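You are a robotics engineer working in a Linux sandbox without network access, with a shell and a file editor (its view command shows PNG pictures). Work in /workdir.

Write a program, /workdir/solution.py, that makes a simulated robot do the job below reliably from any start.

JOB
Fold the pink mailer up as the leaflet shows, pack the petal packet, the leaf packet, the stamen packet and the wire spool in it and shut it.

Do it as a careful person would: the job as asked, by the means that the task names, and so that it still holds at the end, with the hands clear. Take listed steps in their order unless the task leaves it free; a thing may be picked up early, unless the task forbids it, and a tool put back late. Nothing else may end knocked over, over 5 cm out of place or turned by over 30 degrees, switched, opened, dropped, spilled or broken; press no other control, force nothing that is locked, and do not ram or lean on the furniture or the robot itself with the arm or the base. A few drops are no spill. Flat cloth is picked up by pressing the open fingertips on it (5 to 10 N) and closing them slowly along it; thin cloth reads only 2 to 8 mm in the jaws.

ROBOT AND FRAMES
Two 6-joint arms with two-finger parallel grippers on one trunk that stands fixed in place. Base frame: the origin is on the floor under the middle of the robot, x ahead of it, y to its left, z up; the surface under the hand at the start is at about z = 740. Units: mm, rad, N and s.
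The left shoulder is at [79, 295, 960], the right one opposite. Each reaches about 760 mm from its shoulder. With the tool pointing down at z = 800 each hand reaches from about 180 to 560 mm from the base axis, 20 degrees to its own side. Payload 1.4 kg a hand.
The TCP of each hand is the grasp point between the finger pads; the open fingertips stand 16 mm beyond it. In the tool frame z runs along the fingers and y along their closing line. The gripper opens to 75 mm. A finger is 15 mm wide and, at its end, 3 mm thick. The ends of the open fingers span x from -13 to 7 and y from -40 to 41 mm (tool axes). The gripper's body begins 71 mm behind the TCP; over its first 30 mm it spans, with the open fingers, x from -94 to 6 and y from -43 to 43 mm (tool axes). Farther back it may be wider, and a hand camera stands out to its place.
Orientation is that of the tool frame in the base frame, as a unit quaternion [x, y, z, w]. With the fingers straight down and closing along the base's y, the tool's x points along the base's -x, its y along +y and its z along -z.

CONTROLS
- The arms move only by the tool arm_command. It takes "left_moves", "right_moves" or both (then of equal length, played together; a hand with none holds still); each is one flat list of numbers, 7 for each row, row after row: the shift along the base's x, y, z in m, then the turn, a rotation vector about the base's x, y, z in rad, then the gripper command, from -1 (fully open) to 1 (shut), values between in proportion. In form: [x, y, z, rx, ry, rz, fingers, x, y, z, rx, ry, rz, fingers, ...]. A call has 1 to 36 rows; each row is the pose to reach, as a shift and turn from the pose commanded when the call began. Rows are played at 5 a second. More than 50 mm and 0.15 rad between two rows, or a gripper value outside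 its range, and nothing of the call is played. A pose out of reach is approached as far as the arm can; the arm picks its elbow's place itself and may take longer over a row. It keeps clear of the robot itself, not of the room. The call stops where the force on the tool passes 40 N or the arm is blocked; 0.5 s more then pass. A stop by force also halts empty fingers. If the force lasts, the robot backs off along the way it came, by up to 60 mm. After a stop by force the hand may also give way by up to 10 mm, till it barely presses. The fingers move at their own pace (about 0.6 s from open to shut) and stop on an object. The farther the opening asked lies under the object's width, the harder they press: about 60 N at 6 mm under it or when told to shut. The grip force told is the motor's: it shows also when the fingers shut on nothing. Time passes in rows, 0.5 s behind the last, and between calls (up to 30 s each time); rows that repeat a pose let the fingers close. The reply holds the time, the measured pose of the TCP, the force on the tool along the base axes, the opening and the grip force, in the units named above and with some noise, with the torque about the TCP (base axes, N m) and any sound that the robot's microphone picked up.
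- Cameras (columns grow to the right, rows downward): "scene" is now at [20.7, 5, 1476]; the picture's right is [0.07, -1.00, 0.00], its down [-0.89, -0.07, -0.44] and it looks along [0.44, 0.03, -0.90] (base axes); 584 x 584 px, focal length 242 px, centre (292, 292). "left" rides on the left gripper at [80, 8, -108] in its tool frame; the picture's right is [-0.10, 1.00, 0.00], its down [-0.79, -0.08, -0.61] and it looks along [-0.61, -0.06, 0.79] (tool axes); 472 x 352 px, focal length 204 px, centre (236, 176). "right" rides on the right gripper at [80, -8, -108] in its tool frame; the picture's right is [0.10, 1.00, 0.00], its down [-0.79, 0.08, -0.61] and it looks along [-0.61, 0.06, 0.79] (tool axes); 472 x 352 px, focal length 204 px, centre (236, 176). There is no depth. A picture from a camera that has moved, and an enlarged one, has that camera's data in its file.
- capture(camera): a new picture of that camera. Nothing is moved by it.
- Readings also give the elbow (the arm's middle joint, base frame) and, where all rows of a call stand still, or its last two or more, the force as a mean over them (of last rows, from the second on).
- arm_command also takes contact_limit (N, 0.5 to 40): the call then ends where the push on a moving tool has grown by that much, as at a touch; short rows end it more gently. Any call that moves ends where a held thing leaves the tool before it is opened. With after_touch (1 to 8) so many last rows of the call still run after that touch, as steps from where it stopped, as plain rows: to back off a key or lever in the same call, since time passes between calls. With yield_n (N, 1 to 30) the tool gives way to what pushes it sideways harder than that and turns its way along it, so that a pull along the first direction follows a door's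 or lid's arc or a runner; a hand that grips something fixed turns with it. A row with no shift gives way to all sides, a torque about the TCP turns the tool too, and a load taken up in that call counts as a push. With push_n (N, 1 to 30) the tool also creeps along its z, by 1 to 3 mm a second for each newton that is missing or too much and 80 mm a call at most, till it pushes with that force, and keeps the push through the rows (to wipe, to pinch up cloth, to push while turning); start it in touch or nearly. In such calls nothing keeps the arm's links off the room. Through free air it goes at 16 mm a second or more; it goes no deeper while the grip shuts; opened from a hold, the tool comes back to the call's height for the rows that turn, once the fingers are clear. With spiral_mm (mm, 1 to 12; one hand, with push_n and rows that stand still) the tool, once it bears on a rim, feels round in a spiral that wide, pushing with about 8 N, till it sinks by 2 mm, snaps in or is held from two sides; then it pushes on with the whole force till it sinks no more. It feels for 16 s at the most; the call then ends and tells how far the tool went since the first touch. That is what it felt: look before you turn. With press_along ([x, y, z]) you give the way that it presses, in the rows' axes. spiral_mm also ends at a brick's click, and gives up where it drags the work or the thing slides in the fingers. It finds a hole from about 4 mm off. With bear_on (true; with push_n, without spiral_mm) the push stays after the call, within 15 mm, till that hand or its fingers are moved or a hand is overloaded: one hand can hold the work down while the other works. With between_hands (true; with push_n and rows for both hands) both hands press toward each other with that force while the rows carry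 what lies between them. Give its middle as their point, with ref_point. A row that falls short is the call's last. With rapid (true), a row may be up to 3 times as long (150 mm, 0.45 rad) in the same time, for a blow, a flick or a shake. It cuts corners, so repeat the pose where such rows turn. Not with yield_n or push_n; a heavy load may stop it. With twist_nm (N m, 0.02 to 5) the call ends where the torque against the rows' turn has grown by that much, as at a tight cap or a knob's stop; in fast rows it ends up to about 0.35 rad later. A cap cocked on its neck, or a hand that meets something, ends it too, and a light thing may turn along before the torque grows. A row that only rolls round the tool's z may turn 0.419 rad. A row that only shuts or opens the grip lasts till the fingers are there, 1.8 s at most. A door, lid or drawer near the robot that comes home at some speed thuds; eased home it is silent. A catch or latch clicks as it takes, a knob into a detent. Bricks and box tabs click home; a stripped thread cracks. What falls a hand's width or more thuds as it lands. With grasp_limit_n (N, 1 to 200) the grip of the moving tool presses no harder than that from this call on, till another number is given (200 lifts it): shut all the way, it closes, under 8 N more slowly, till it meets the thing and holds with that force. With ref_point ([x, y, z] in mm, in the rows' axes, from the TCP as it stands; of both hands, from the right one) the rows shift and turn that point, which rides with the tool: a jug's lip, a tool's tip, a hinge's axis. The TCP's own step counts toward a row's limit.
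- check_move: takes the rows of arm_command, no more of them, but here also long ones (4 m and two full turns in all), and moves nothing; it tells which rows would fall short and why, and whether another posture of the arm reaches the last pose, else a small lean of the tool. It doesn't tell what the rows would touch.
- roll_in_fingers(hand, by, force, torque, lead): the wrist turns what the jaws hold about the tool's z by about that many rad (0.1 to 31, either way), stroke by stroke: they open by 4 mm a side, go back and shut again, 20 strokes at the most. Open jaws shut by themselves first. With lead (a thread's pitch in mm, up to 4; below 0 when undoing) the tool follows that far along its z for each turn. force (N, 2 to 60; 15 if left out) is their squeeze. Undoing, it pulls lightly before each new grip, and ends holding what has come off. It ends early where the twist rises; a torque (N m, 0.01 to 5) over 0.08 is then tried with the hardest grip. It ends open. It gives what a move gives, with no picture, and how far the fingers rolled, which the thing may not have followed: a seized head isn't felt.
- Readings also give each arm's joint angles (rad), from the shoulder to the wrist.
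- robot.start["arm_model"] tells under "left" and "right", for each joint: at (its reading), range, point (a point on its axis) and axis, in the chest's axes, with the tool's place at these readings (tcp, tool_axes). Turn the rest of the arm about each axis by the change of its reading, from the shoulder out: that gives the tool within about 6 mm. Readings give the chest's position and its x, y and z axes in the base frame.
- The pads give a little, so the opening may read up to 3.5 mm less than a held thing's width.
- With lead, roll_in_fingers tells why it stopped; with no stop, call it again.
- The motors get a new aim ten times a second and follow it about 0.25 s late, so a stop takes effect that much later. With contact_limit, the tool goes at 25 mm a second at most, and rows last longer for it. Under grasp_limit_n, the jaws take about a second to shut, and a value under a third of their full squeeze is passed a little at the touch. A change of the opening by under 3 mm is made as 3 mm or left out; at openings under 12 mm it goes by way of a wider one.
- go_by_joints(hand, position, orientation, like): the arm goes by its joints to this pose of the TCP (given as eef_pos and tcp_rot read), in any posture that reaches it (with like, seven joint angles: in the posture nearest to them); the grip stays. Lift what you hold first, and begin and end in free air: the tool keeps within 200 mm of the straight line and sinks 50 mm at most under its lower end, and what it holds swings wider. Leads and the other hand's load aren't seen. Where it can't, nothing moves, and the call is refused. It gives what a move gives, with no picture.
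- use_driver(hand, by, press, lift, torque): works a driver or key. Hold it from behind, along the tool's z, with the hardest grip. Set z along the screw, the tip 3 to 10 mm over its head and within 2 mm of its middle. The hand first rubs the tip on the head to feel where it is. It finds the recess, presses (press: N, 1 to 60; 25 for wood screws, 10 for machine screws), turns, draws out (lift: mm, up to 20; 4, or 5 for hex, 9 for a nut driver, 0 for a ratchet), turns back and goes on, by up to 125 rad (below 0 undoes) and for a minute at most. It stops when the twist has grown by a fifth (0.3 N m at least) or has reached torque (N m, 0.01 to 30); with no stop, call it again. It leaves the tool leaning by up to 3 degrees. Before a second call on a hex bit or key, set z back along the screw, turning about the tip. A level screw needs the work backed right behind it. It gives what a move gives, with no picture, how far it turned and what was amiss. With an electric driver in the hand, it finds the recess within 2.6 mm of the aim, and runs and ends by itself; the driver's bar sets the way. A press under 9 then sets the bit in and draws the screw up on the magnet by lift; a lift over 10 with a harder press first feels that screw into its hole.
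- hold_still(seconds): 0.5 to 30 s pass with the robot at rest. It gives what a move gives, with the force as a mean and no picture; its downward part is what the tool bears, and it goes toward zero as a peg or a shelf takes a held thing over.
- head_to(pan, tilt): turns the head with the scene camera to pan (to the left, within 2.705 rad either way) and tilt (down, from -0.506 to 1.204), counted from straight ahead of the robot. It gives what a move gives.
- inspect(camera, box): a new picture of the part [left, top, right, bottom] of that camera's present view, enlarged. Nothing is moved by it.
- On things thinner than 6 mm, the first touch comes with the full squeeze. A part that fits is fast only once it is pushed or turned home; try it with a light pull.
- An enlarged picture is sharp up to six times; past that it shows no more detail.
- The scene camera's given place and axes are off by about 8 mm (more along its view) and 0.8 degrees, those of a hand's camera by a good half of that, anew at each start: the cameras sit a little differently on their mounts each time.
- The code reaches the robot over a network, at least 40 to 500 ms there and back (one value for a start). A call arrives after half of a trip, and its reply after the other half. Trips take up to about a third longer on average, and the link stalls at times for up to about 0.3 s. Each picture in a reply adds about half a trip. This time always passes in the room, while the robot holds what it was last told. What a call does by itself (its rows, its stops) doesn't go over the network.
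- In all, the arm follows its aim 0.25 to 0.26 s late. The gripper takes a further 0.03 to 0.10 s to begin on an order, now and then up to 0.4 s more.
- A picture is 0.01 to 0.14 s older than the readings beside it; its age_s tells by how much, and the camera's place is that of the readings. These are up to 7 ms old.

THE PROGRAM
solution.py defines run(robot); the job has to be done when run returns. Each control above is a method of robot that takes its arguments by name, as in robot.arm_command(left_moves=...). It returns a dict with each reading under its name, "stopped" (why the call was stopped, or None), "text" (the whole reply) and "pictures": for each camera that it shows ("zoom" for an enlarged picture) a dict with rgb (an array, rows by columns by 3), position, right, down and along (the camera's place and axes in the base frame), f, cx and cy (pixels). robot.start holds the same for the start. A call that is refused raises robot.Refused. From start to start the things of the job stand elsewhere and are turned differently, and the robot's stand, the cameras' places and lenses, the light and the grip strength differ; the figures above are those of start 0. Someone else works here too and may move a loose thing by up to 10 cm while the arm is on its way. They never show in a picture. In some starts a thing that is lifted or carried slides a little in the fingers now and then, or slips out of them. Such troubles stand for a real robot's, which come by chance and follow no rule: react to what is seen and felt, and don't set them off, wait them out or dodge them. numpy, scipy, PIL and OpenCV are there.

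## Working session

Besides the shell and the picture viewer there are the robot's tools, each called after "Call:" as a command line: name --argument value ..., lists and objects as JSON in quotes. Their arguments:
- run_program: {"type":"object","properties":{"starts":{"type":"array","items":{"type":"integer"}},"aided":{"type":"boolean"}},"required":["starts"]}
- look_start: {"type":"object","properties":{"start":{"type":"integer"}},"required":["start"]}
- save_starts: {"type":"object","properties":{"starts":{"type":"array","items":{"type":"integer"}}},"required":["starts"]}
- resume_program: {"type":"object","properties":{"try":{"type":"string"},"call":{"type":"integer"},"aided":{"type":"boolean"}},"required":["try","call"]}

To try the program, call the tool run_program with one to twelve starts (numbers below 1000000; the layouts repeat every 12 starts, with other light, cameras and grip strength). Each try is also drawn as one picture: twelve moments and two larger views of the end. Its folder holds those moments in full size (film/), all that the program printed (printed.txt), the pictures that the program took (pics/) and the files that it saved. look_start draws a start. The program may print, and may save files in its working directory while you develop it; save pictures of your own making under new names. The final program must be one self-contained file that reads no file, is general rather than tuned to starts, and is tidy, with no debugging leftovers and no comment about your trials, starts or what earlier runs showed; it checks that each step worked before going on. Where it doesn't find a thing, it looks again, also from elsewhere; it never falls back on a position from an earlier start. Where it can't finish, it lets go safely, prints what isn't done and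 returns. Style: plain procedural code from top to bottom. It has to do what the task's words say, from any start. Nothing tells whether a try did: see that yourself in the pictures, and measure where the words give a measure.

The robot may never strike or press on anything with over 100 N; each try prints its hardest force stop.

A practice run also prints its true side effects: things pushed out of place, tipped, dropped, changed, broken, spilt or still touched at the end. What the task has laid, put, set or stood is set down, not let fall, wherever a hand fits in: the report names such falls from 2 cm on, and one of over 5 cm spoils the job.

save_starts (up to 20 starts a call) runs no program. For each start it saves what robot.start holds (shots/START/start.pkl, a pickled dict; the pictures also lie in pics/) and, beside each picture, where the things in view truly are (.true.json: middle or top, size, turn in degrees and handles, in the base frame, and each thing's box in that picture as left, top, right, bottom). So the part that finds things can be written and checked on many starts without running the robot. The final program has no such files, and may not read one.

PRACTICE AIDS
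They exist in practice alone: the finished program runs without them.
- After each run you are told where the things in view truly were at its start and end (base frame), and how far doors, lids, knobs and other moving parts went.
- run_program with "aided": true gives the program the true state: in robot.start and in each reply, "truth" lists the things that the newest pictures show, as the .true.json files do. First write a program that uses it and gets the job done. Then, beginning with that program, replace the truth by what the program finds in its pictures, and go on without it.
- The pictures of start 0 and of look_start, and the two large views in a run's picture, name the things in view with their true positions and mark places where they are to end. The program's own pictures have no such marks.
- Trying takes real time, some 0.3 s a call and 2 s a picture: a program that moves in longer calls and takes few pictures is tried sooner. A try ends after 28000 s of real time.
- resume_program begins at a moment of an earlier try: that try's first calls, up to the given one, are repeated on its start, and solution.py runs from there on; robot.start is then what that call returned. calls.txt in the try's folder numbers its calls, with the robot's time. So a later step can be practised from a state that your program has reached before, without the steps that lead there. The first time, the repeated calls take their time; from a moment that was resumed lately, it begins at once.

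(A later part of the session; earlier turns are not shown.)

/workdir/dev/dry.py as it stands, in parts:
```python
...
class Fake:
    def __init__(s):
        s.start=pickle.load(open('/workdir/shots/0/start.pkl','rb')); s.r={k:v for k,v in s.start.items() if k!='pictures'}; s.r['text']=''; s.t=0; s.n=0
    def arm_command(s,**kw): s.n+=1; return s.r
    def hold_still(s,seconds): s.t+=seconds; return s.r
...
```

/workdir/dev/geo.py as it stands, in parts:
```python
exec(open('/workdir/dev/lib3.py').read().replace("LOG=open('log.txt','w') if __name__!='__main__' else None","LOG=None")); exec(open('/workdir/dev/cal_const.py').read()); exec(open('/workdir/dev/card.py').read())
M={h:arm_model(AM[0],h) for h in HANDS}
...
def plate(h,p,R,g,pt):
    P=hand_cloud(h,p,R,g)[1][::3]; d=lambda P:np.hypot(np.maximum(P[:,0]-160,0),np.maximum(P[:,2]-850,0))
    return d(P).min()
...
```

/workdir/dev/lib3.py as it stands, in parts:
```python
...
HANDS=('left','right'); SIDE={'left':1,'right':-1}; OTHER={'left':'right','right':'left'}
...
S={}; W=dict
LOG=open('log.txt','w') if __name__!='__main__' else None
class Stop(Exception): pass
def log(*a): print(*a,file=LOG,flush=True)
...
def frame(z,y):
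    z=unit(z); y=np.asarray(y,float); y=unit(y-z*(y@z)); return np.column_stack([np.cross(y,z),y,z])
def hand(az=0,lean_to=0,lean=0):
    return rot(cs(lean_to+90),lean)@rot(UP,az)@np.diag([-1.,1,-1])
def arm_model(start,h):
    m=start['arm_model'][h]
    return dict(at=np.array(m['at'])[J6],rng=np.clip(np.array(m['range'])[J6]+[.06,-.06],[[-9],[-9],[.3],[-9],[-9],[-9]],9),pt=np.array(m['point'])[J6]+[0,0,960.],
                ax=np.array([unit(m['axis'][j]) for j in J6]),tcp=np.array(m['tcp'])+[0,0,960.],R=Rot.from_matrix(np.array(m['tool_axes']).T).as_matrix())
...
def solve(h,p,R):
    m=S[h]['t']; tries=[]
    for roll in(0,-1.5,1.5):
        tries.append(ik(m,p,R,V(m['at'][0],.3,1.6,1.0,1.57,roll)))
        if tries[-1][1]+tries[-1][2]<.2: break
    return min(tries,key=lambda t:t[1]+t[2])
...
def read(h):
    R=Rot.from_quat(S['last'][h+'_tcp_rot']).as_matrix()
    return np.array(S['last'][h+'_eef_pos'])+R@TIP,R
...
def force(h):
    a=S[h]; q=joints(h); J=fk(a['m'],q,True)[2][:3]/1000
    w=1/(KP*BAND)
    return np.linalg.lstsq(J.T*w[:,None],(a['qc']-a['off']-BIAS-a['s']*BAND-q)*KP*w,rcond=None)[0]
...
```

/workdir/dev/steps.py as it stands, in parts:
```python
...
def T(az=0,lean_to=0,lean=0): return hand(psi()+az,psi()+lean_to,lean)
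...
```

View /workdir/v.png

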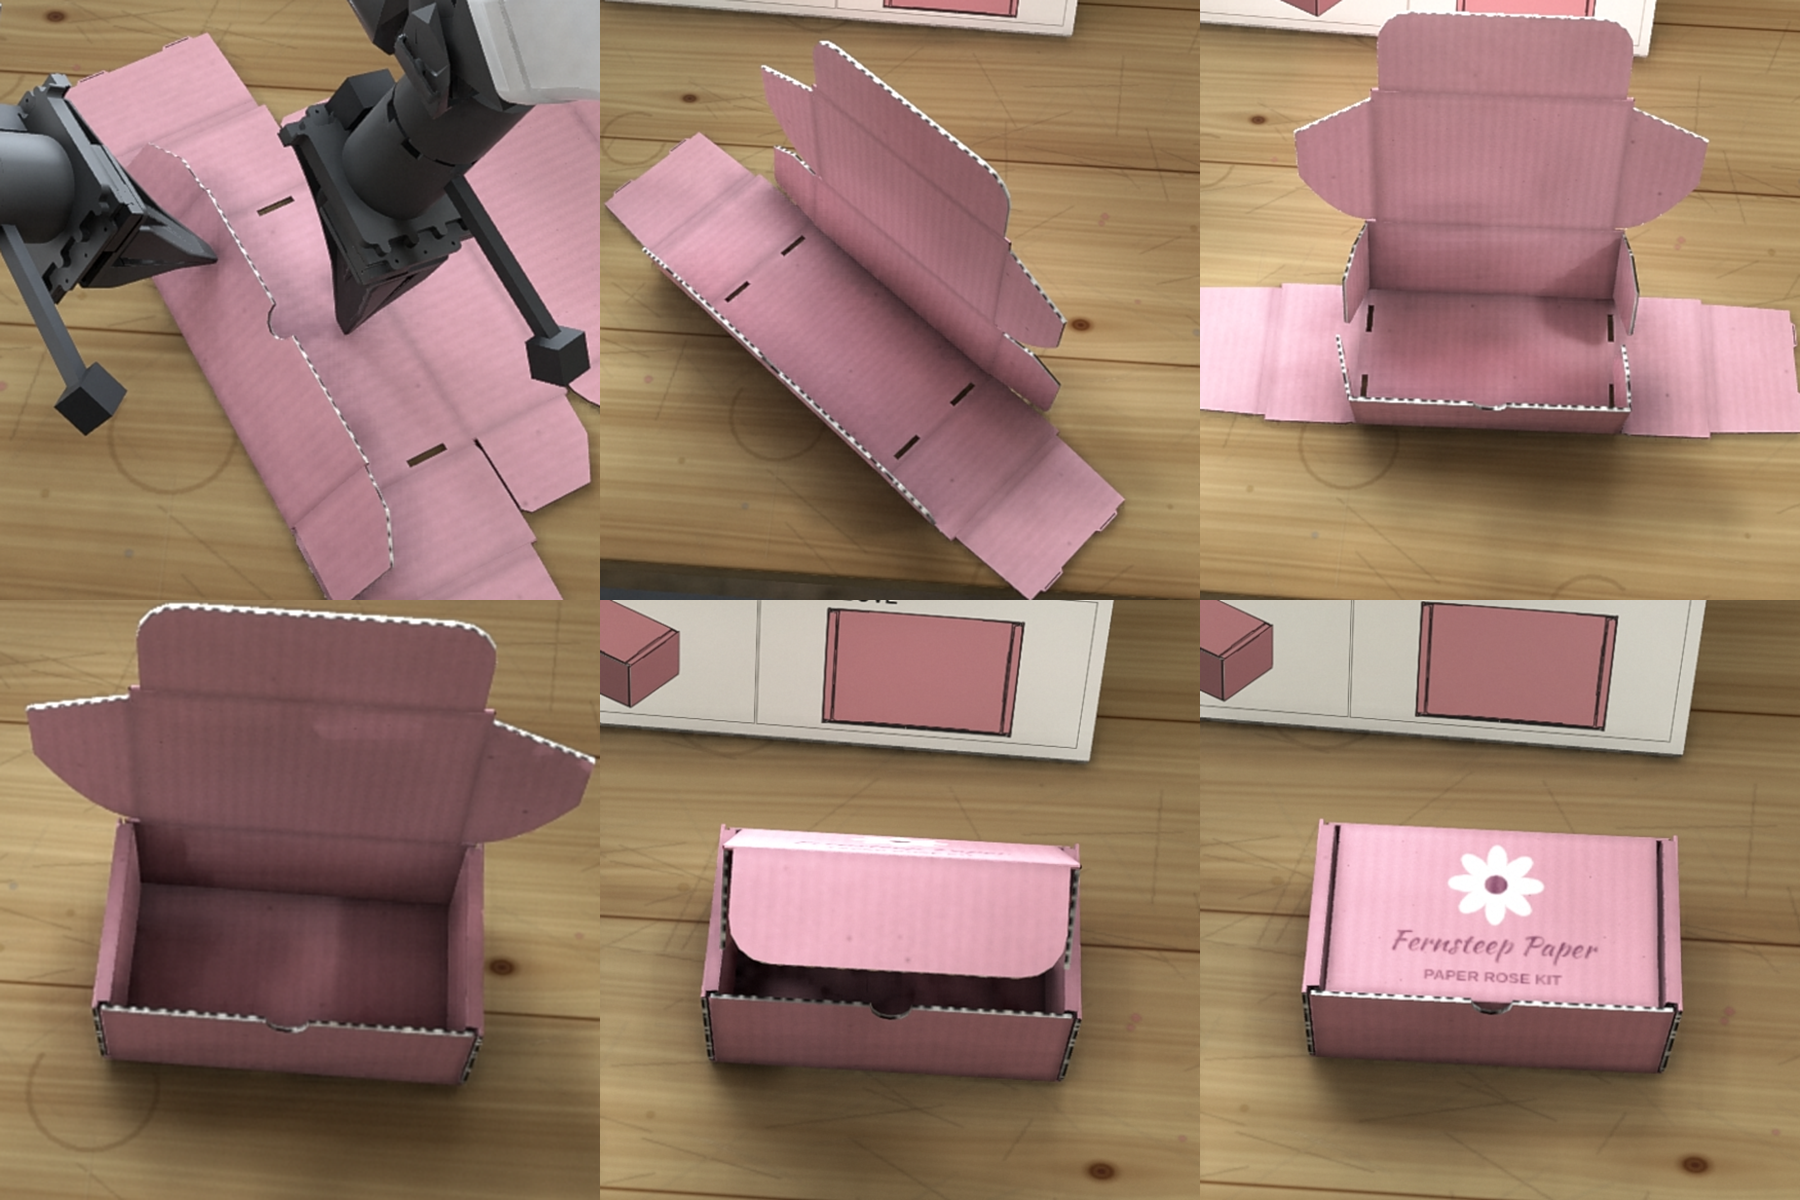

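```bash
cd /workdir; python3 - <<'E'
import json,glob
for s in range(12):
    j=json.load(open(f'shots/{s}/pics/000_scene.true.json')); j=j if isinstance(j,list) else j.get('things',j)
    print(s,[(t['name'][:6],t.get('size'),t.get('centre',t.get('top'))[2]) for t in j if not t['name'].startswith(('pink mailer ','goal'))])
j=json.load(open(f'shots/0/pics/000_scene.true.json')); j=j if isinstance(j,list) else j.get('things',j)
print([t for t in j if t['name'].startswith(('goal','petal','wire'))])
E
cd dev; python3 a9.py
```

```text
0 [('pink m', [196.0, 113.0, 3.0], 741.0), ('petal ', [64.0, 46.0, 18.0], 749.0), ('leaf p', [60.0, 36.0, 17.0], 748.0), ('stamen', [50.0, 30.0, 17.0], 748.0), ('wire s', [40.0, 40.0, 17.0], 748.0)]
1 [('pink m', [196.0, 113.0, 3.0], 741.0), ('petal ', [64.0, 46.0, 18.0], 749.0), ('leaf p', [60.0, 36.0, 17.0], 748.0), ('stamen', [50.0, 30.0, 17.0], 748.0), ('wire s', [40.0, 40.0, 17.0], 748.0)]
2 [('pink m', [196.0, 113.0, 3.0], 741.0), ('petal ', [64.0, 46.0, 18.0], 749.0), ('leaf p', [60.0, 36.0, 17.0], 748.0), ('stamen', [50.0, 30.0, 17.0], 748.0), ('wire s', [40.0, 40.0, 17.0], 748.0)]
3 [('pink m', [196.0, 113.0, 3.0], 741.0), ('petal ', [64.0, 46.0, 18.0], 749.0), ('leaf p', [60.0, 36.0, 17.0], 748.0), ('stamen', [50.0, 30.0, 17.0], 748.0), ('wire s', [40.0, 40.0, 17.0], 748.0)]
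4 [('pink m', [196.0, 113.0, 3.0], 741.0), ('petal ', [64.0, 46.0, 18.0], 749.0), ('leaf p', [60.0, 36.0, 17.0], 748.0), ('stamen', [50.0, 30.0, 17.0], 748.0), ('wire s', [40.0, 40.0, 17.0], 748.0)]
5 [('pink m', [196.0, 113.0, 3.0], 741.0), ('petal ', [64.0, 46.0, 18.0], 749.0), ('leaf p', [60.0, 36.0, 17.0], 748.0), ('stamen', [50.0, 30.0, 17.0], 748.0), ('wire s', [40.0, 40.0, 17.0], 748.0)]
6 [('pink m', [196.0, 113.0, 3.0], 741.0), ('petal ', [64.0, 46.0, 18.0], 749.0), ('leaf p', [60.0, 36.0, 17.0], 748.0), ('stamen', [50.0, 30.0, 17.0], 748.0), ('wire s', [40.0, 40.0, 17.0], 748.0)]
7 [('pink m', [196.0, 113.0, 3.0], 741.0), ('petal ', [64.0, 46.0, 18.0], 749.0), ('leaf p', [60.0, 36.0, 17.0], 748.0), ('stamen', [50.0, 30.0, 17.0], 748.0), ('wire s', [40.0, 40.0, 17.0], 748.0)]
8 [('pink m', [196.0, 113.0, 3.0], 741.0), ('petal ', [64.0, 46.0, 18.0], 749.0), ('leaf p', [60.0, 36.0, 17.0], 748.0), ('stamen', [50.0, 30.0, 17.0], 748.0), ('wire s', [40.0, 40.0, 17.0], 748.0)]
9 [('pink m', [196.0, 113.0, 3.0], 741.0), ('petal ', [64.0, 46.0, 18.0], 749.0), ('leaf p', [60.0, 36.0, 17.0], 748.0), ('stamen', [50.0, 30.0, 17.0], 748.0), ('wire s', [40.0, 40.0, 17.0], 748.0)]
10 [('pink m', [196.0, 113.0, 3.0], 741.0), ('petal ', [64.0, 46.0, 18.0], 749.0), ('leaf p', [60.0, 36.0, 17.0], 748.0), ('stamen', [50.0, 30.0, 17.0], 748.0), ('wire s', [40.0, 40.0, 17.0], 748.0)]
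11 [('pink m', [196.0, 113.0, 3.0], 741.0), ('petal ', [64.0, 46.0, 18.0], 749.0), ('leaf p', [60.0, 36.0, 17.0], 748.0), ('stamen', [50.0, 30.0, 17.0], 748.0), ('wire s', [40.0, 40.0, 17.0], 748.0)]
[{'name': 'petal packet', 'centre': [385.0, 404.0, 749.0], 'size': [64.0, 46.0, 18.0], 'yaw': -99.0, 'tilt': 0, 'foot_top_z': [740.0, 758.0], 'box': [170, 278, 194, 292]}, {'name': 'wire spool', 'centre': [445.0, -329.0, 748.0], 'size': [40.0, 40.0, 17.0], 'yaw': -89.0, 'tilt': 0, 'foot_top_z': [740.0, 757.0], 'box': [389, 275, 402, 288]}]
0 left [0.52 0.41 0.52 0.33 0.35 0.55] [-2.77 -0.29  0.46]
0 right [0.57 0.51 0.61 0.41 0.23 0.33] [-2.76 -0.57  0.92]
5 left [0.72 0.55 0.76 0.35 0.35 0.25] [ 1.45  0.25 -2.19]
5 right [0.55 0.77 1.06 0.71 0.64 0.25] [-0.01 -1.06  5.17]
```

View /workdir/v.png

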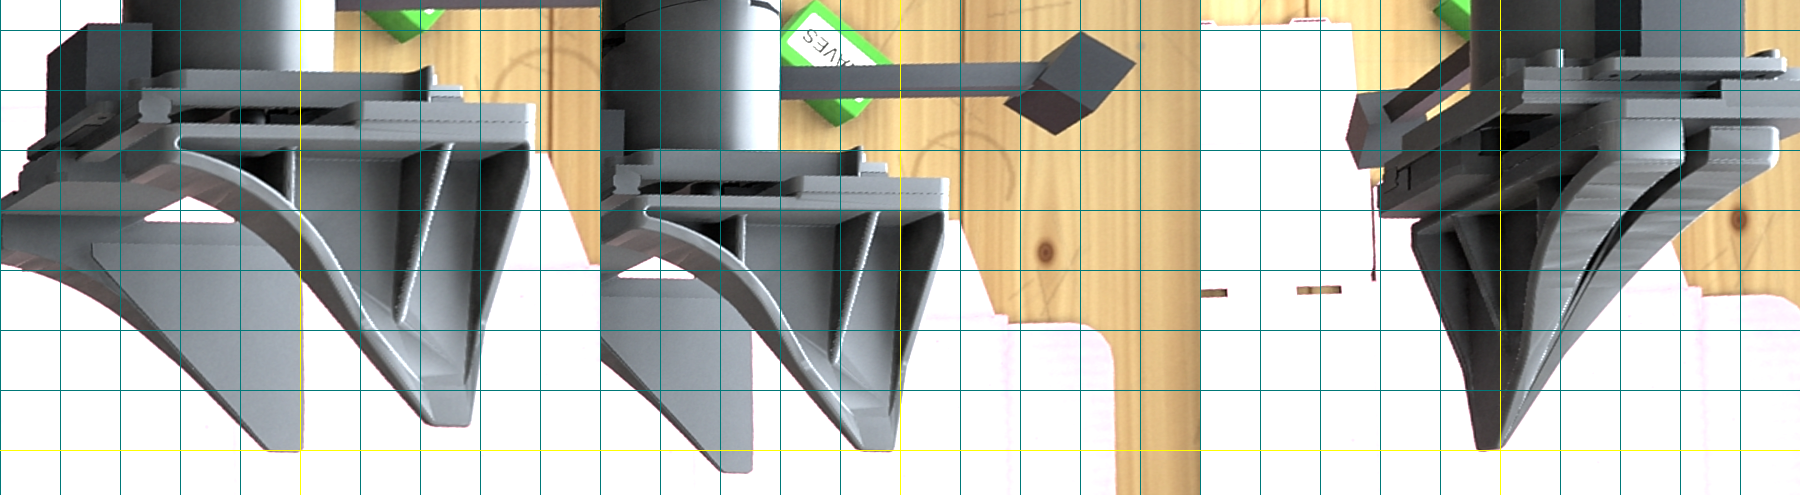

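```bash
cd /workdir; cat > dev/c1.py <<'E'
import pickle,json,numpy as np,cv2
ims=[]
for s in range(12):
    st=pickle.load(open(f'shots/{s}/start.pkl','rb')); row=[]
    for cam in('scene','left','right'):
        rgb=st['pictures'][cam]['rgb']
        if cam=='scene': rgb=rgb[170:360,130:460]
        f=cv2.GaussianBlur(rgb.astype(np.float32),(0,0),.7)+8; r,b=np.log(f[...,0]/f[...,1]),np.log(f[...,2]/f[...,1])
        im=np.full((190,140,3),0,np.uint8); x=((r+.8)*60).astype(int).clip(0,139); y=((1-b)*60).astype(int).clip(0,189)
        im[y,x]=rgb[...,::-1]; im[60,::4]=255; im[::4,48]=255; im[:,-1]=100; im[-1]=100; row.append(im)
    ims.append(np.hstack(row))
cv2.imwrite('v.png',np.vstack([np.hstack(ims[i:i+4]) for i in range(0,12,4)]))
ims=[np.hstack([cv2.resize(pickle.load(open(f'shots/{s}/start.pkl','rb'))['pictures'][c]['rgb'][...,::-1],(210,157),interpolation=cv2.INTER_AREA) for c in('left','right')]) for s in range(12)]
cv2.imwrite('v.png',np.vstack([cv2.imread('v.png')]+[np.hstack(ims[i:i+4]) for i in range(0,12,4)]))
E
python3 dev/c1.py
```

```text
(no output)
```

View /workdir/v.png

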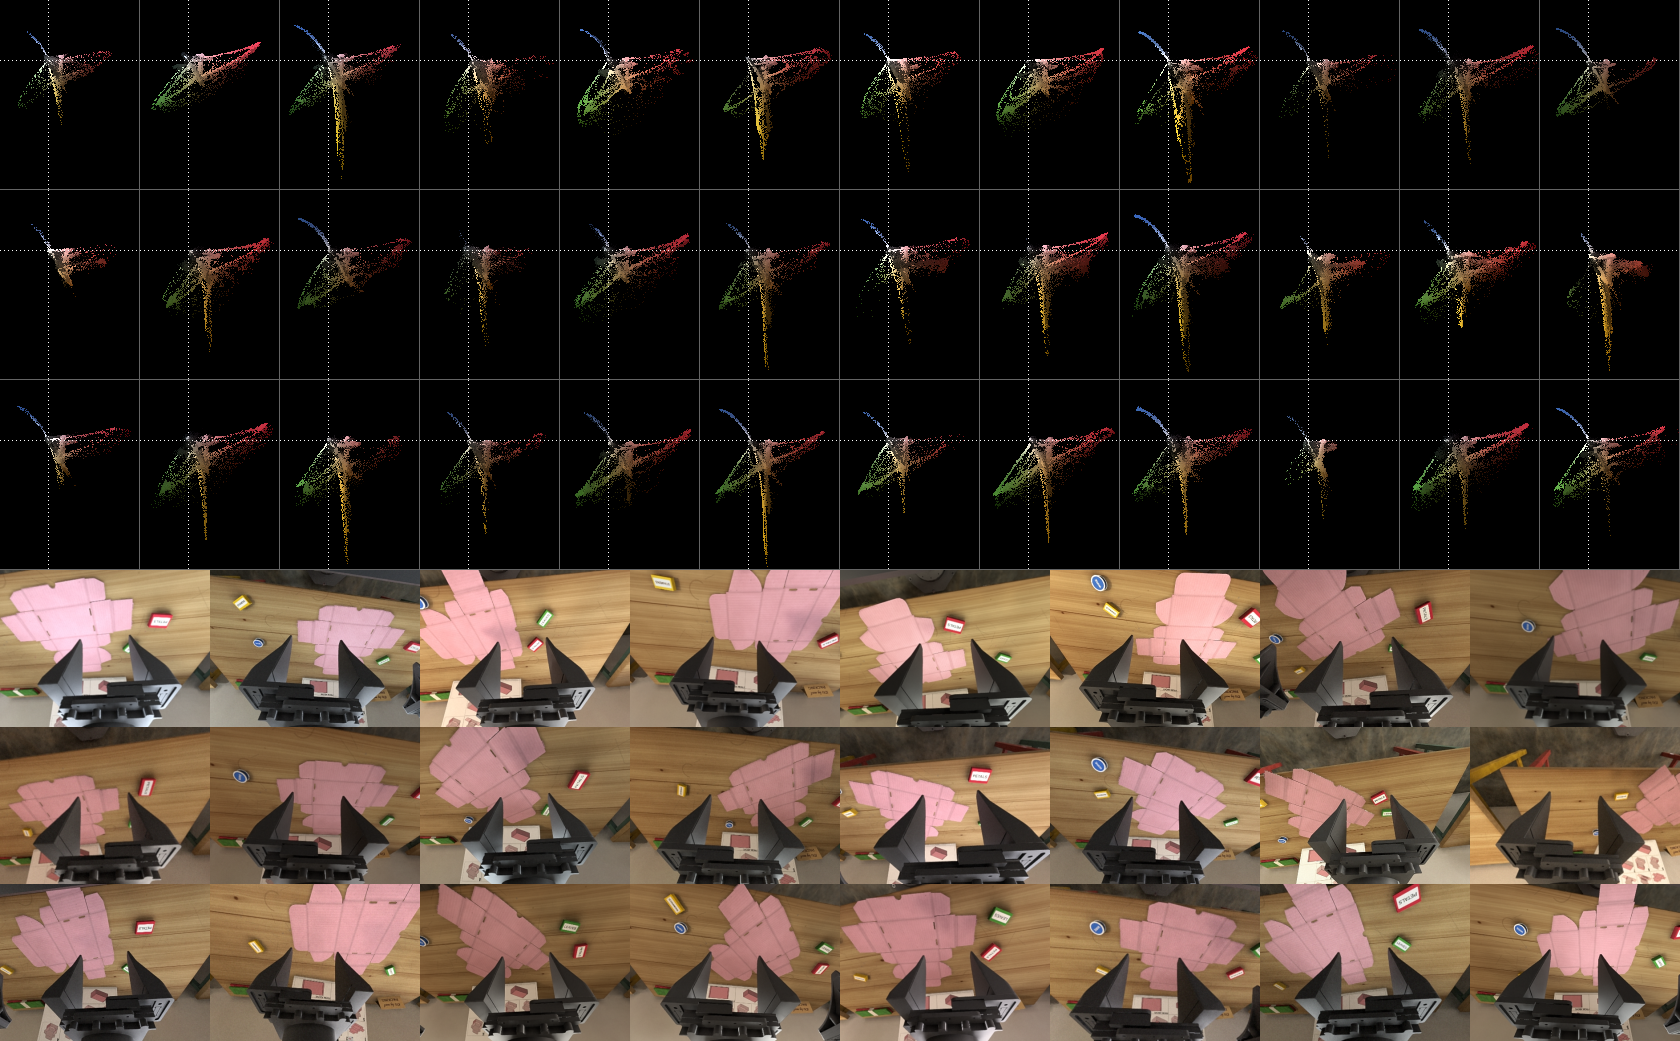

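```bash
mkdir -p /workdir/src; cd /workdir/src; cat > p1_core.py <<'E'
"""Folds the pink mailer as its leaflet shows, packs the three packets and the spool in it and shuts it.

Lengths are in mm, forces in N and angles in degrees, but for the joints' angles, which are in rad.
A hand's pose is the point p between its fingertips and its tool axes R.
The mailer's frame lies on the table under the middle of its floor: X to the right, Y toward the lid, Z up.
"""
import cv2
import numpy as np
from scipy.ndimage import map_coordinates
from scipy.optimize import least_squares
from scipy.spatial.transform import Rotation

TABLE = 740.0
UP = np.array([0, 0, 1.0])
NONE = np.zeros(3)
LEFT, RIGHT = HANDS = ('left', 'right')
SIDE = {LEFT: 1, RIGHT: -1}
OTHER = {LEFT: RIGHT, RIGHT: LEFT}

world = {}   # the robot, its last reply and what is known of the cameras and the table
arms = {}    # for each hand: its arm's models and what it was last told
mailer = {}  # its place x, y, the bearing of its lid, and the angle of each panel's crease


class Setback(Exception):
    """A step did not go as planned."""


# ---------------------------------------------------------------- geometry

def vec(*values):
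    return np.array(values, float)


def norm(v):
    return np.linalg.norm(v, axis=-1)


def wrap(angle, period=360):
    return (angle + period / 2) % period - period / 2


def level(angle):
    """The level unit vector at this angle from x."""
    return vec(np.cos(np.radians(angle)), np.sin(np.radians(angle)), 0)


def turn(axis, angle):
    """The rotation by this angle about a unit axis."""
    K = np.array([[0, -axis[2], axis[1]], [axis[2], 0, -axis[0]], [-axis[1], axis[0], 0]])
    return np.eye(3) + np.sin(np.radians(angle)) * K + (1 - np.cos(np.radians(angle))) * K @ K


def to_rotvec(R):
    return Rotation.from_matrix(R).as_rotvec()


def from_rotvec(v):
    return Rotation.from_rotvec(v).as_matrix()


def tool(roll=0, toward=0, lean=0):
    """Tool axes of a hand that points down, is rolled about the vertical and then leans toward a bearing."""
    return turn(level(toward + 90), lean) @ turn(UP, roll) @ np.diag([-1., 1, -1])


# ---------------------------------------------------------------- the mailer's shape

def mirror(outline):
    return [(-X, Y) for X, Y in outline[::-1]]


def cut_blank():
    """For each panel: the panel it hangs on, a point of their crease, the way out across it, and its outline."""
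    panels = {}
    for name, parent, Y, way, half in (
            ('floor', None, 0, 0, [(98.3, -56.5), (98.3, 56.5)]),
            ('front', 'floor', -56.5, -1, [(0.1, -107.5), (7.4, -110.6), (10.5, -118), (94.8, -118), (94.8, -56.5)]),
            ('back', 'floor', 56.5, 1, [(94.8, 56.5), (94.8, 117.5), (86.8, 119.5)]),
            ('lid', 'back', 119.5, 1, [(86.8, 119.5), (86.8, 229.6)]),
            ('tuck', 'lid', 229.6, 1, [(81.8, 229.6), (81.8, 266.5), (79.2, 276), (72.2, 283.6), (62, 286.6)])):
        panels[name] = parent, vec(0, Y, 0), vec(0, way, 0), half + mirror(half)
    for h in HANDS:
        for name, parent, outline in (
                (' outer', 'floor', [(98.3, -57.8), (161.2, -57.8), (161.2, 57.8), (98.3, 57.8)]),
                (' top', h + ' outer', [(161.2, -53.8), (168, -53.8), (168, 53.8), (161.2, 53.8)]),
                (' inner', h + ' top', [(168, -53.8), (227.6, -50.4), (227.6, 50.4), (168, 53.8)]),
                (' front ear', 'front', [(94.8, -116.5), (122, -114.6), (146, -100.8), (146, -63), (142.5, -59.5),
                                         (94.8, -59.5)]),
                (' back ear', 'back', [(94.8, 59.5), (142.5, 59.5), (146, 63), (146, 101.3), (122, 115.6),
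                                       (94.8, 117.5)]),
                (' wing', 'lid', [(86.8, 122), (99, 124.6), (114.2, 134.7), (126.8, 149), (140.2, 168.5),
                                  (140.2, 203.7), (86.8, 222.6)])):
            out = vec(-SIDE[h], 0, 0)
            panels[h + name] = parent, out * outline[0][0], out, mirror(outline) if h == LEFT else outline
    return panels


PANELS = cut_blank()


def panel_poses(shape):
    """For each panel the rotation and shift that take a point of the flat blank into the base frame."""
    poses = {'floor': (turn(UP, shape['bearing'] - 90), vec(shape['x'], shape['y'], TABLE + 1.5))}
    for name, (parent, crease, out, _) in PANELS.items():
        if parent:
            R, t = poses[parent]
            folded = R @ turn((out[1], -out[0], 0), shape[name])
            poses[name] = folded, t + (R - folded) @ crease
    return poses


def on_panel(name, X, Y, angles=()):
    """A point of a panel and the normal of its inner face, with some creases at other angles than they are now."""
    R, t = panel_poses({**mailer, **dict(angles)})[name]
    return t + R @ vec(X, Y, 0), R[:, 2]


def along(X, Y, Z=0):
    """A vector of the mailer's frame in the base frame."""
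    return turn(UP, mailer['bearing'] - 90) @ vec(X, Y, Z)


def at(X, Y, Z=0):
    """A point of the mailer's frame in the base frame."""
    return vec(mailer['x'], mailer['y'], TABLE) + along(X, Y, Z)


def local(p):
    """A point of the base frame in the mailer's frame."""
    return (p - at(0, 0)) @ turn(UP, mailer['bearing'] - 90)


def aim(roll=0, toward=0, lean=0, h=LEFT):
    """tool() counted from the lid's bearing; mirrored if h is the right hand."""
    return tool(mailer['bearing'] + SIDE[h] * roll, mailer['bearing'] + SIDE[h] * toward, lean)


# ---------------------------------------------------------------- the arms

TIP = vec(0, 0, 16)
JOINTS = [0, 1, 3, 4, 5, 6]
STIFFNESS = vec(80, 80, 80, 10, 10, 10)                # of the motors, N m / rad
FLEX = 0.125 / STIFFNESS                               # of the links behind them, rad / N m
STICTION = vec(5.5, 20, 14.5, 12, 12, 11.5) / 1000     # how far a joint stays behind its aim
BIAS = vec(0, -2, -2, 0, 0, 0) / 1000
BACKLASH = 0.0017
WEIGHTS = vec(1.4, 1.0, 0.45, 0.4, 0.75) * 9.81
HULL = np.array([(x, y, z) for x, half, z in ((10, 56, -78), (-94, 56, -78), (98, 21, -108), (98, 21, -142))
                 for y in (-half, half)], float)       # corners of the gripper's body and of its camera


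def arm_model(given):
    limits = np.array(given['range'])[JOINTS] + [0.06, -0.06]
    limits[2, 0] = 0.3
    axes = np.array(given['axis'])[JOINTS]
    return dict(zero=np.array(given['at'])[JOINTS], limits=limits, axes=axes / norm(axes)[:, None],
                points=np.array(given['point'])[JOINTS] + 960 * UP, tcp=np.array(given['tcp']) + 960 * UP,
                R=Rotation.from_matrix(np.array(given['tool_axes']).T).as_matrix())


def corrected(model, errors):
    """The model of the arm as it is. errors: six joint offsets, the camera's mount (6) and the arm's foot (6)."""
    R, foot = from_rotvec(errors[15:]), model['points'][0]
    return dict(model, zero=model['zero'] - errors[:6], axes=model['axes'] @ R.T, R=R @ model['R'],
                points=(model['points'] - foot) @ R.T + foot + errors[12:15],
                tcp=R @ (model['tcp'] - foot) + foot + errors[12:15])


def chain(model, q):
    """The hand's pose at these joint angles, and each joint's axis and a point on it."""
    R, t, axes, points = np.eye(3), NONE, [], []
    for axis, point, angle in zip(model['axes'], model['points'], np.degrees(q - model['zero'])):
        axes.append(R @ axis)
        points.append(R @ point + t)
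        R = R @ turn(axis, angle)
        t = points[-1] - R @ point
    return R @ (model['tcp'] + model['R'] @ TIP) + t, R @ model['R'], np.array(axes), np.array(points)


def pose(model, q):
    return chain(model, q)[:2]


def torques(model, q, force, point):
    """Joint torques of a force at a point of the hand, and those of the arm's own weight."""
    p, R, axes, points = chain(model, q)
    pushing = np.cross(axes, p + R @ point - points) @ force
    centres = np.vstack([(points[1:-1] + points[2:]) / 2, points[5] + 45 * R[:, 2]])
    levers = np.array([WEIGHTS[max(j - 1, 0):] @ (centres[max(j - 1, 0):] - points[j]) for j in range(6)])
    return pushing / 1000, np.cross(levers, axes)[:, 2] / 1000


def joints_for(model, p, R, q):
    """Joint angles near q for a pose, and by how many mm and degrees they miss it. The lean gives way first."""
    low, high = model['limits'].T
    for _ in range(60):
        now, axes_now, axes, points = chain(model, q)
        miss = np.r_[p - now, 40 * to_rotvec(R @ axes_now.T)]
        J, free = np.vstack([np.cross(axes, now - points).T, 40 * axes.T]), np.ones(6, bool)
        for _ in range(3):
            step = np.linalg.solve((J * free).T @ (J * free) + (2 + miss @ miss / 20) * np.eye(6), (J * free).T @ miss)
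            stuck = ((q <= low) & (step < 0)) | ((q >= high) & (step > 0))
            if not stuck.any():
                break
            free &= ~stuck
        if abs(step).max() < 2e-5:
            break
        q = np.clip(q + step * min(1, 0.2 / abs(step).max()), low, high)
    return q, norm(miss[:3]), np.degrees(norm(miss[3:]) / 40)


def posture(h, p, R):
    """joints_for() in the arm's usual posture, from wherever the arm is now."""
    model, tries = arms[h]['true'], []
    for roll in (0, -1.5, 1.5):
        tries.append(joints_for(model, p, R, vec(model['zero'][0], 0.3, 1.6, 1.0, 1.57, roll)))
        if sum(tries[-1][1:]) < 0.2:
            break
    return min(tries, key=lambda found: sum(found[1:]))


def within_reach(h, p, R, floor=25):
    """Whether the hand can take this pose at ease, its body clear of the table and of the robot's own plate."""
    hull = p + HULL @ R.T
    if hull[:, 2].min() < TABLE + floor or np.hypot(*np.maximum(vec(-1, 1) * (hull[:, ::2] - (160, 850)) * (-1, 1), 0).T).min() < 32:
        return False
    q, off, askew = posture(h, p, R)
    return off + askew < 0.5 and abs(q[:, None] - arms[h]['true']['limits']).min() > 0.08


def motor_angles(h):
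    return np.array(world['reply'][h + '_joint angles'])[JOINTS]


def link_angles(h):
    """The links' angles: those read at the motors, with flex and backlash."""
    arm, q = arms[h], motor_angles(h)
    pushing, weight = torques(arm['read'], q, arm['F'], arm['at'])
    return q + FLEX * (weight - pushing) - BACKLASH * arm['way']


def where(h):
    return pose(arms[h]['true'], link_angles(h))


def opening(h):
    return world['reply'][h + '_opening']


def take_stock(h):
    """Count the arm's next moves from where it is."""
    arm, R = arms[h], Rotation.from_quat(world['reply'][h + '_tcp_rot']).as_matrix()
    arm.update(told=(world['reply'][h + '_eef_pos'] + R @ TIP, R), motors=motor_angles(h), way=np.zeros(6), F=NONE,
               at=NONE, g=opening(h))
    arm.update(q=link_angles(h), p=where(h)[0], R=where(h)[1])


def lay_rows(h, way_points, speed):
    """Rows along way points. A way point may give: a place p, a shift `by` from it, tool axes R, the opening g,
    a force F that the hand is to exert at its point `at`, a speed v (mm a row) or a number of rows n, and `swing`
    to turn the hand as its joints have it. What it leaves out stays as it was."""
    model, last, rows = arms[h]['true'], arms[h], []
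    for point in way_points:
        goal = {key: point.get(key, last[key]) for key in ('p', 'R', 'g', 'F', 'at')}
        goal['p'] = goal['p'] + point.get('by', NONE)
        q, pace = last['q'], point.get('v', speed)
        twist = to_rotvec(goal['R'] @ last['R'].T)
        swing = posture(h, goal['p'], goal['R'])[0] - q if point.get('swing') else np.zeros(6)
        length, angle = norm(goal['p'] - last['p']), max(norm(twist), abs(swing).max())
        n = point.get('n') or int(np.ceil(max(1, length / pace, angle / min(0.13, pace * 0.008))))
        parts = list(np.arange(1, n + 1) / n)
        if point is way_points[-1] and 'n' not in point and length + 200 * angle > 8 * n:
            parts[-1:] = 1 - vec(0.4, 0.12, 0) / n
        for t in parts:
            p, R = last['p'] + (goal['p'] - last['p']) * t, from_rotvec(twist * t) @ last['R']
            if point.get('swing') and t < 1:
                q = last['q'] + swing * t
                R = pose(model, q)[1]
            q, off, _ = joints_for(model, p, R, q)
            if off > 25:
                raise Setback(f'the {h} hand does not reach')
            rows.append(dict(goal, q=q, p=p, R=R, F=last['F'] + (goal['F'] - last['F']) * t))
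        last = rows[-1]
    return rows


def allow_for_softness(h, rows):
    """Give each row the motor angles that bring the soft, sticking arm to its pose with its force."""
    model, last = arms[h]['read'], arms[h]
    for row in rows:
        row['way'] = np.clip(last['way'] + (row['q'] - last['q']) / 0.0015, -1, 1)
        pushing, weight = torques(model, row['q'], row['F'], row['at'])
        motors = row['q'] + pushing / STIFFNESS + FLEX * (pushing - weight) + row['way'] * (STICTION + BACKLASH) + BIAS
        row['motors'] = np.clip(motors, model['limits'][:, 0] - 0.05, model['limits'][:, 1] + 0.05)
        row['told'] = pose(model, row['motors'])
        last = row


def change(old, new):
    """Shift (m) and turn of the TCP between two poses."""
    return np.r_[(new[0] - old[0] - (new[1] - old[1]) @ TIP) / 1000, to_rotvec(new[1] @ old[1].T)]


def move(ways, speed=30, **options):
    """Take the hands, together, along their way points; ways holds one or a list of them for each hand that moves."""
    rows = {h: lay_rows(h, way if isinstance(way, list) else [way], speed) for h, way in ways.items()}
    count = max(map(len, rows.values()))
    for h in rows:
        rows[h] += [dict(rows[h][-1]) for _ in range(count - len(rows[h]))]
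        allow_for_softness(h, rows[h])
    steps, last = [], arms
    for i in range(count):
        step = {h: rows[h][i] for h in rows}
        changes = np.array([change(last[h]['told'], step[h]['told']) for h in rows])
        parts = int(np.ceil(max(norm(changes[:, :3]).max() / 0.044, norm(changes[:, 3:]).max() / 0.135)))
        for j in range(1, parts):
            between = {h: last[h]['motors'] + (step[h]['motors'] - last[h]['motors']) * j / parts for h in rows}
            steps.append({h: dict(step[h], motors=q, told=pose(arms[h]['read'], q)) for h, q in between.items()})
        steps.append(step)
        last = step
    for i in range(0, len(steps), 36):
        play(steps[i:i + 36], options)


def play(steps, options):
    moves = {h + '_moves': [float(x) for step in steps
                            for x in (*change(arms[h]['told'], step[h]['told']), 1 - 2 * min(step[h]['g'], 75) / 75)]
             for h in steps[0]}
    reply = world['reply'] = world['robot'].arm_command(**moves, **options)
    for h, row in steps[-1].items():
        arms[h].update(row)
    if reply['stopped'] or 'short' in reply['text'] or 'reach' in reply['text']:
        for h in HANDS:
            come_to_rest(h)
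        raise Setback(reply['stopped'] or 'a move fell short')


def come_to_rest(h):
    """After a stop the arm's aim is not known: aim it at where it is."""
    reply = world['reply']
    world['reply'] = world['robot'].go_by_joints(hand=h, position=list(reply[h + '_eef_pos']),
                                                 orientation=list(reply[h + '_tcp_rot']),
                                                 like=list(reply[h + '_joint angles']))
    world['reply'] = reply
    take_stock(h)


def wait(seconds):
    world['reply'] = world['robot'].hold_still(seconds=seconds)


def stand_by(*hands):
    """Bring hands to where they hide nothing on the table."""
    move({h: dict(p=vec(210, SIDE[h] * 470, 930), R=tool(), F=NONE, swing=True) for h in hands or HANDS}, speed=42)


E
python3 - <<'E'
import re
s=open('/workdir/src/p1_core.py').read()
old=s[s.index("    hull = p + HULL @ R.T\n"):s.index("    q, off, askew = posture")]
new='''    x, _, z = (p + HULL @ R.T).T
    if z.min() < TABLE + floor or np.hypot(np.maximum(x - 160, 0), np.maximum(z - 850, 0)).min() < 32:
        return False
'''
s=s.replace(old,new); open('/workdir/src/p1_core.py','w').write(s)
exec(s)
# compare with lib3
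import pickle
L={}; exec(open('/workdir/dev/lib3.py').read().replace("LOG=open('log.txt','w') if __name__!='__main__' else None","LOG=None"),L)
st=pickle.load(open('/workdir/shots/0/start.pkl','rb'))
m=arm_model(st['arm_model']['right']); m0=L['arm_model'](st,'right'); q=vec(.3,.5,1.2,.7,1.1,.4)
print(pose(m,q)[0]-L['fk'](m0,q)[0], torques(m,q,vec(1,2,3),vec(0,10,0)), L['grav'](m0,q)); J=L['fk'](m0,q,True)[2]; R=pose(m,q)[1]
print(J.T@np.r_[vec(1,2,3),np.cross(R@vec(0,10,0),vec(1,2,3))]/1000, m['limits']-m0['rng'])
print(st['text'][:1500]); print(st.keys())
E
grep -h NOTE /workdir/runs/*/log.txt | cut -c1-330 | sed 's/NOTE [0-9.]* //' | sort | uniq -c | sort -rn | head -12
```

```text
[ 0. -0. -0.] (array([ 0.7, -1.4, -1.4, -0.7, -0.4,  0.2]), array([ 0. , 10.5,  6.4,  1.2,  0.2,  0. ])) [ 0.  10.5  6.4  1.2  0.2  0. ]
[ 0.7 -1.4 -1.4 -0.7 -0.4  0.2] [[0. 0.]
 [0. 0.]
 [0. 0.]
 [0. 0.]
 [0. 0.]
 [0. 0.]]
time_s: 0.0
left_eef_pos: [325.0, 225.2, 949.5]
left_tcp_rot: [0.004, 1.0, 0.004, 0.002]
left_wrist_force: [-0.1, 0.2, 0.4]
left_ft_torque: [0.0, 0.01, 0.03]
left_opening: 75.0
left_finger_force: 0.1
left_joint angles: [0.244, 0.18, 0.0, 1.749, 1.211, 1.58, 0.236]
left_elbow: [125.3, 284.1, 1219.9]
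right_eef_pos: [256.2, -86.7, 993.9]
right_tcp_rot: [-0.006, 1.0, 0.005, -0.003]
right_wrist_force: [0.2, 0.7, -0.3]
right_ft_torque: [0.03, 0.0, 0.01]
right_opening: 75.0
right_finger_force: 0.2
right_joint angles: [0.721, 0.187, 0.0, 1.566, 1.386, 1.559, 0.709]
right_elbow: [112.1, -254.0, 1219.1]
chest position: [0.1, -0.1, 960.0]
chest axes: [[1.0, 0.0004, 0.0], [-0.0004, 1.0, 0.0], [0.0, 0.0, 1.0]]
head pan, tilt: [0.073, 1.112]
dict_keys(['stopped', 'text', 'time_s', 'left_eef_pos', 'left_tcp_rot', 'left_wrist_force', 'left_ft_torque', 'left_opening', 'left_finger_force', 'left_joint angles', 'left_elbow', 'right_eef_pos', 'right_tcp_rot', 'right_wrist_force', 'right_ft_torque', 'right_opening', 'right_finger_force', 'right_joint angles', 'right_elbow', 'chest position', 'chest axes', 'head pan, tilt', 'pictures', 'arm_model'])
      8 ['stops so far: 1, the hardest at 40 N']
      3 ['stops so far: 1']
      2 ['heard: click, click']
      1 ['the right forearm leant on something, up to 4 N']
      1 ['the left forearm leant on something, up to 12 N']
      1 ['the left forearm leant on something, up to 11 N']
      1 ['stops so far: 1, the hardest at 40 N', 'stopped in row 10 (left hand): the force on the tool passed its limit at 40 N (the readings are from after the stop); the commanded pose is now the measured one']
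      1 ['stops so far: 1', 'stopped in row 6 (right hand): the arm was blocked (hand on something outside); the commanded pose is now the measured one']
      1 ['stopped in row 6 (right hand): the force on the tool passed its limit at 40 N (the readings are from after the stop); the commanded pose is now the measured one']
      1 ['stopped in row 4 (left hand): the force on the tool passed its limit at 40 N (the readings are from after the stop); the commanded pose is now the measured one']
      1 ['stopped in row 12 (right hand): the force on the tool passed its limit at 40 N (the readings are from after the stop); the commanded pose is now the measured one']
      1 ['right hand out of reach, approached as far as the arm can: row 2 (row 2: joint 4 at its end (1 is at the shoulder); short by 4.0 mm and 0.017 rad)', 'stops so far: 1']
```

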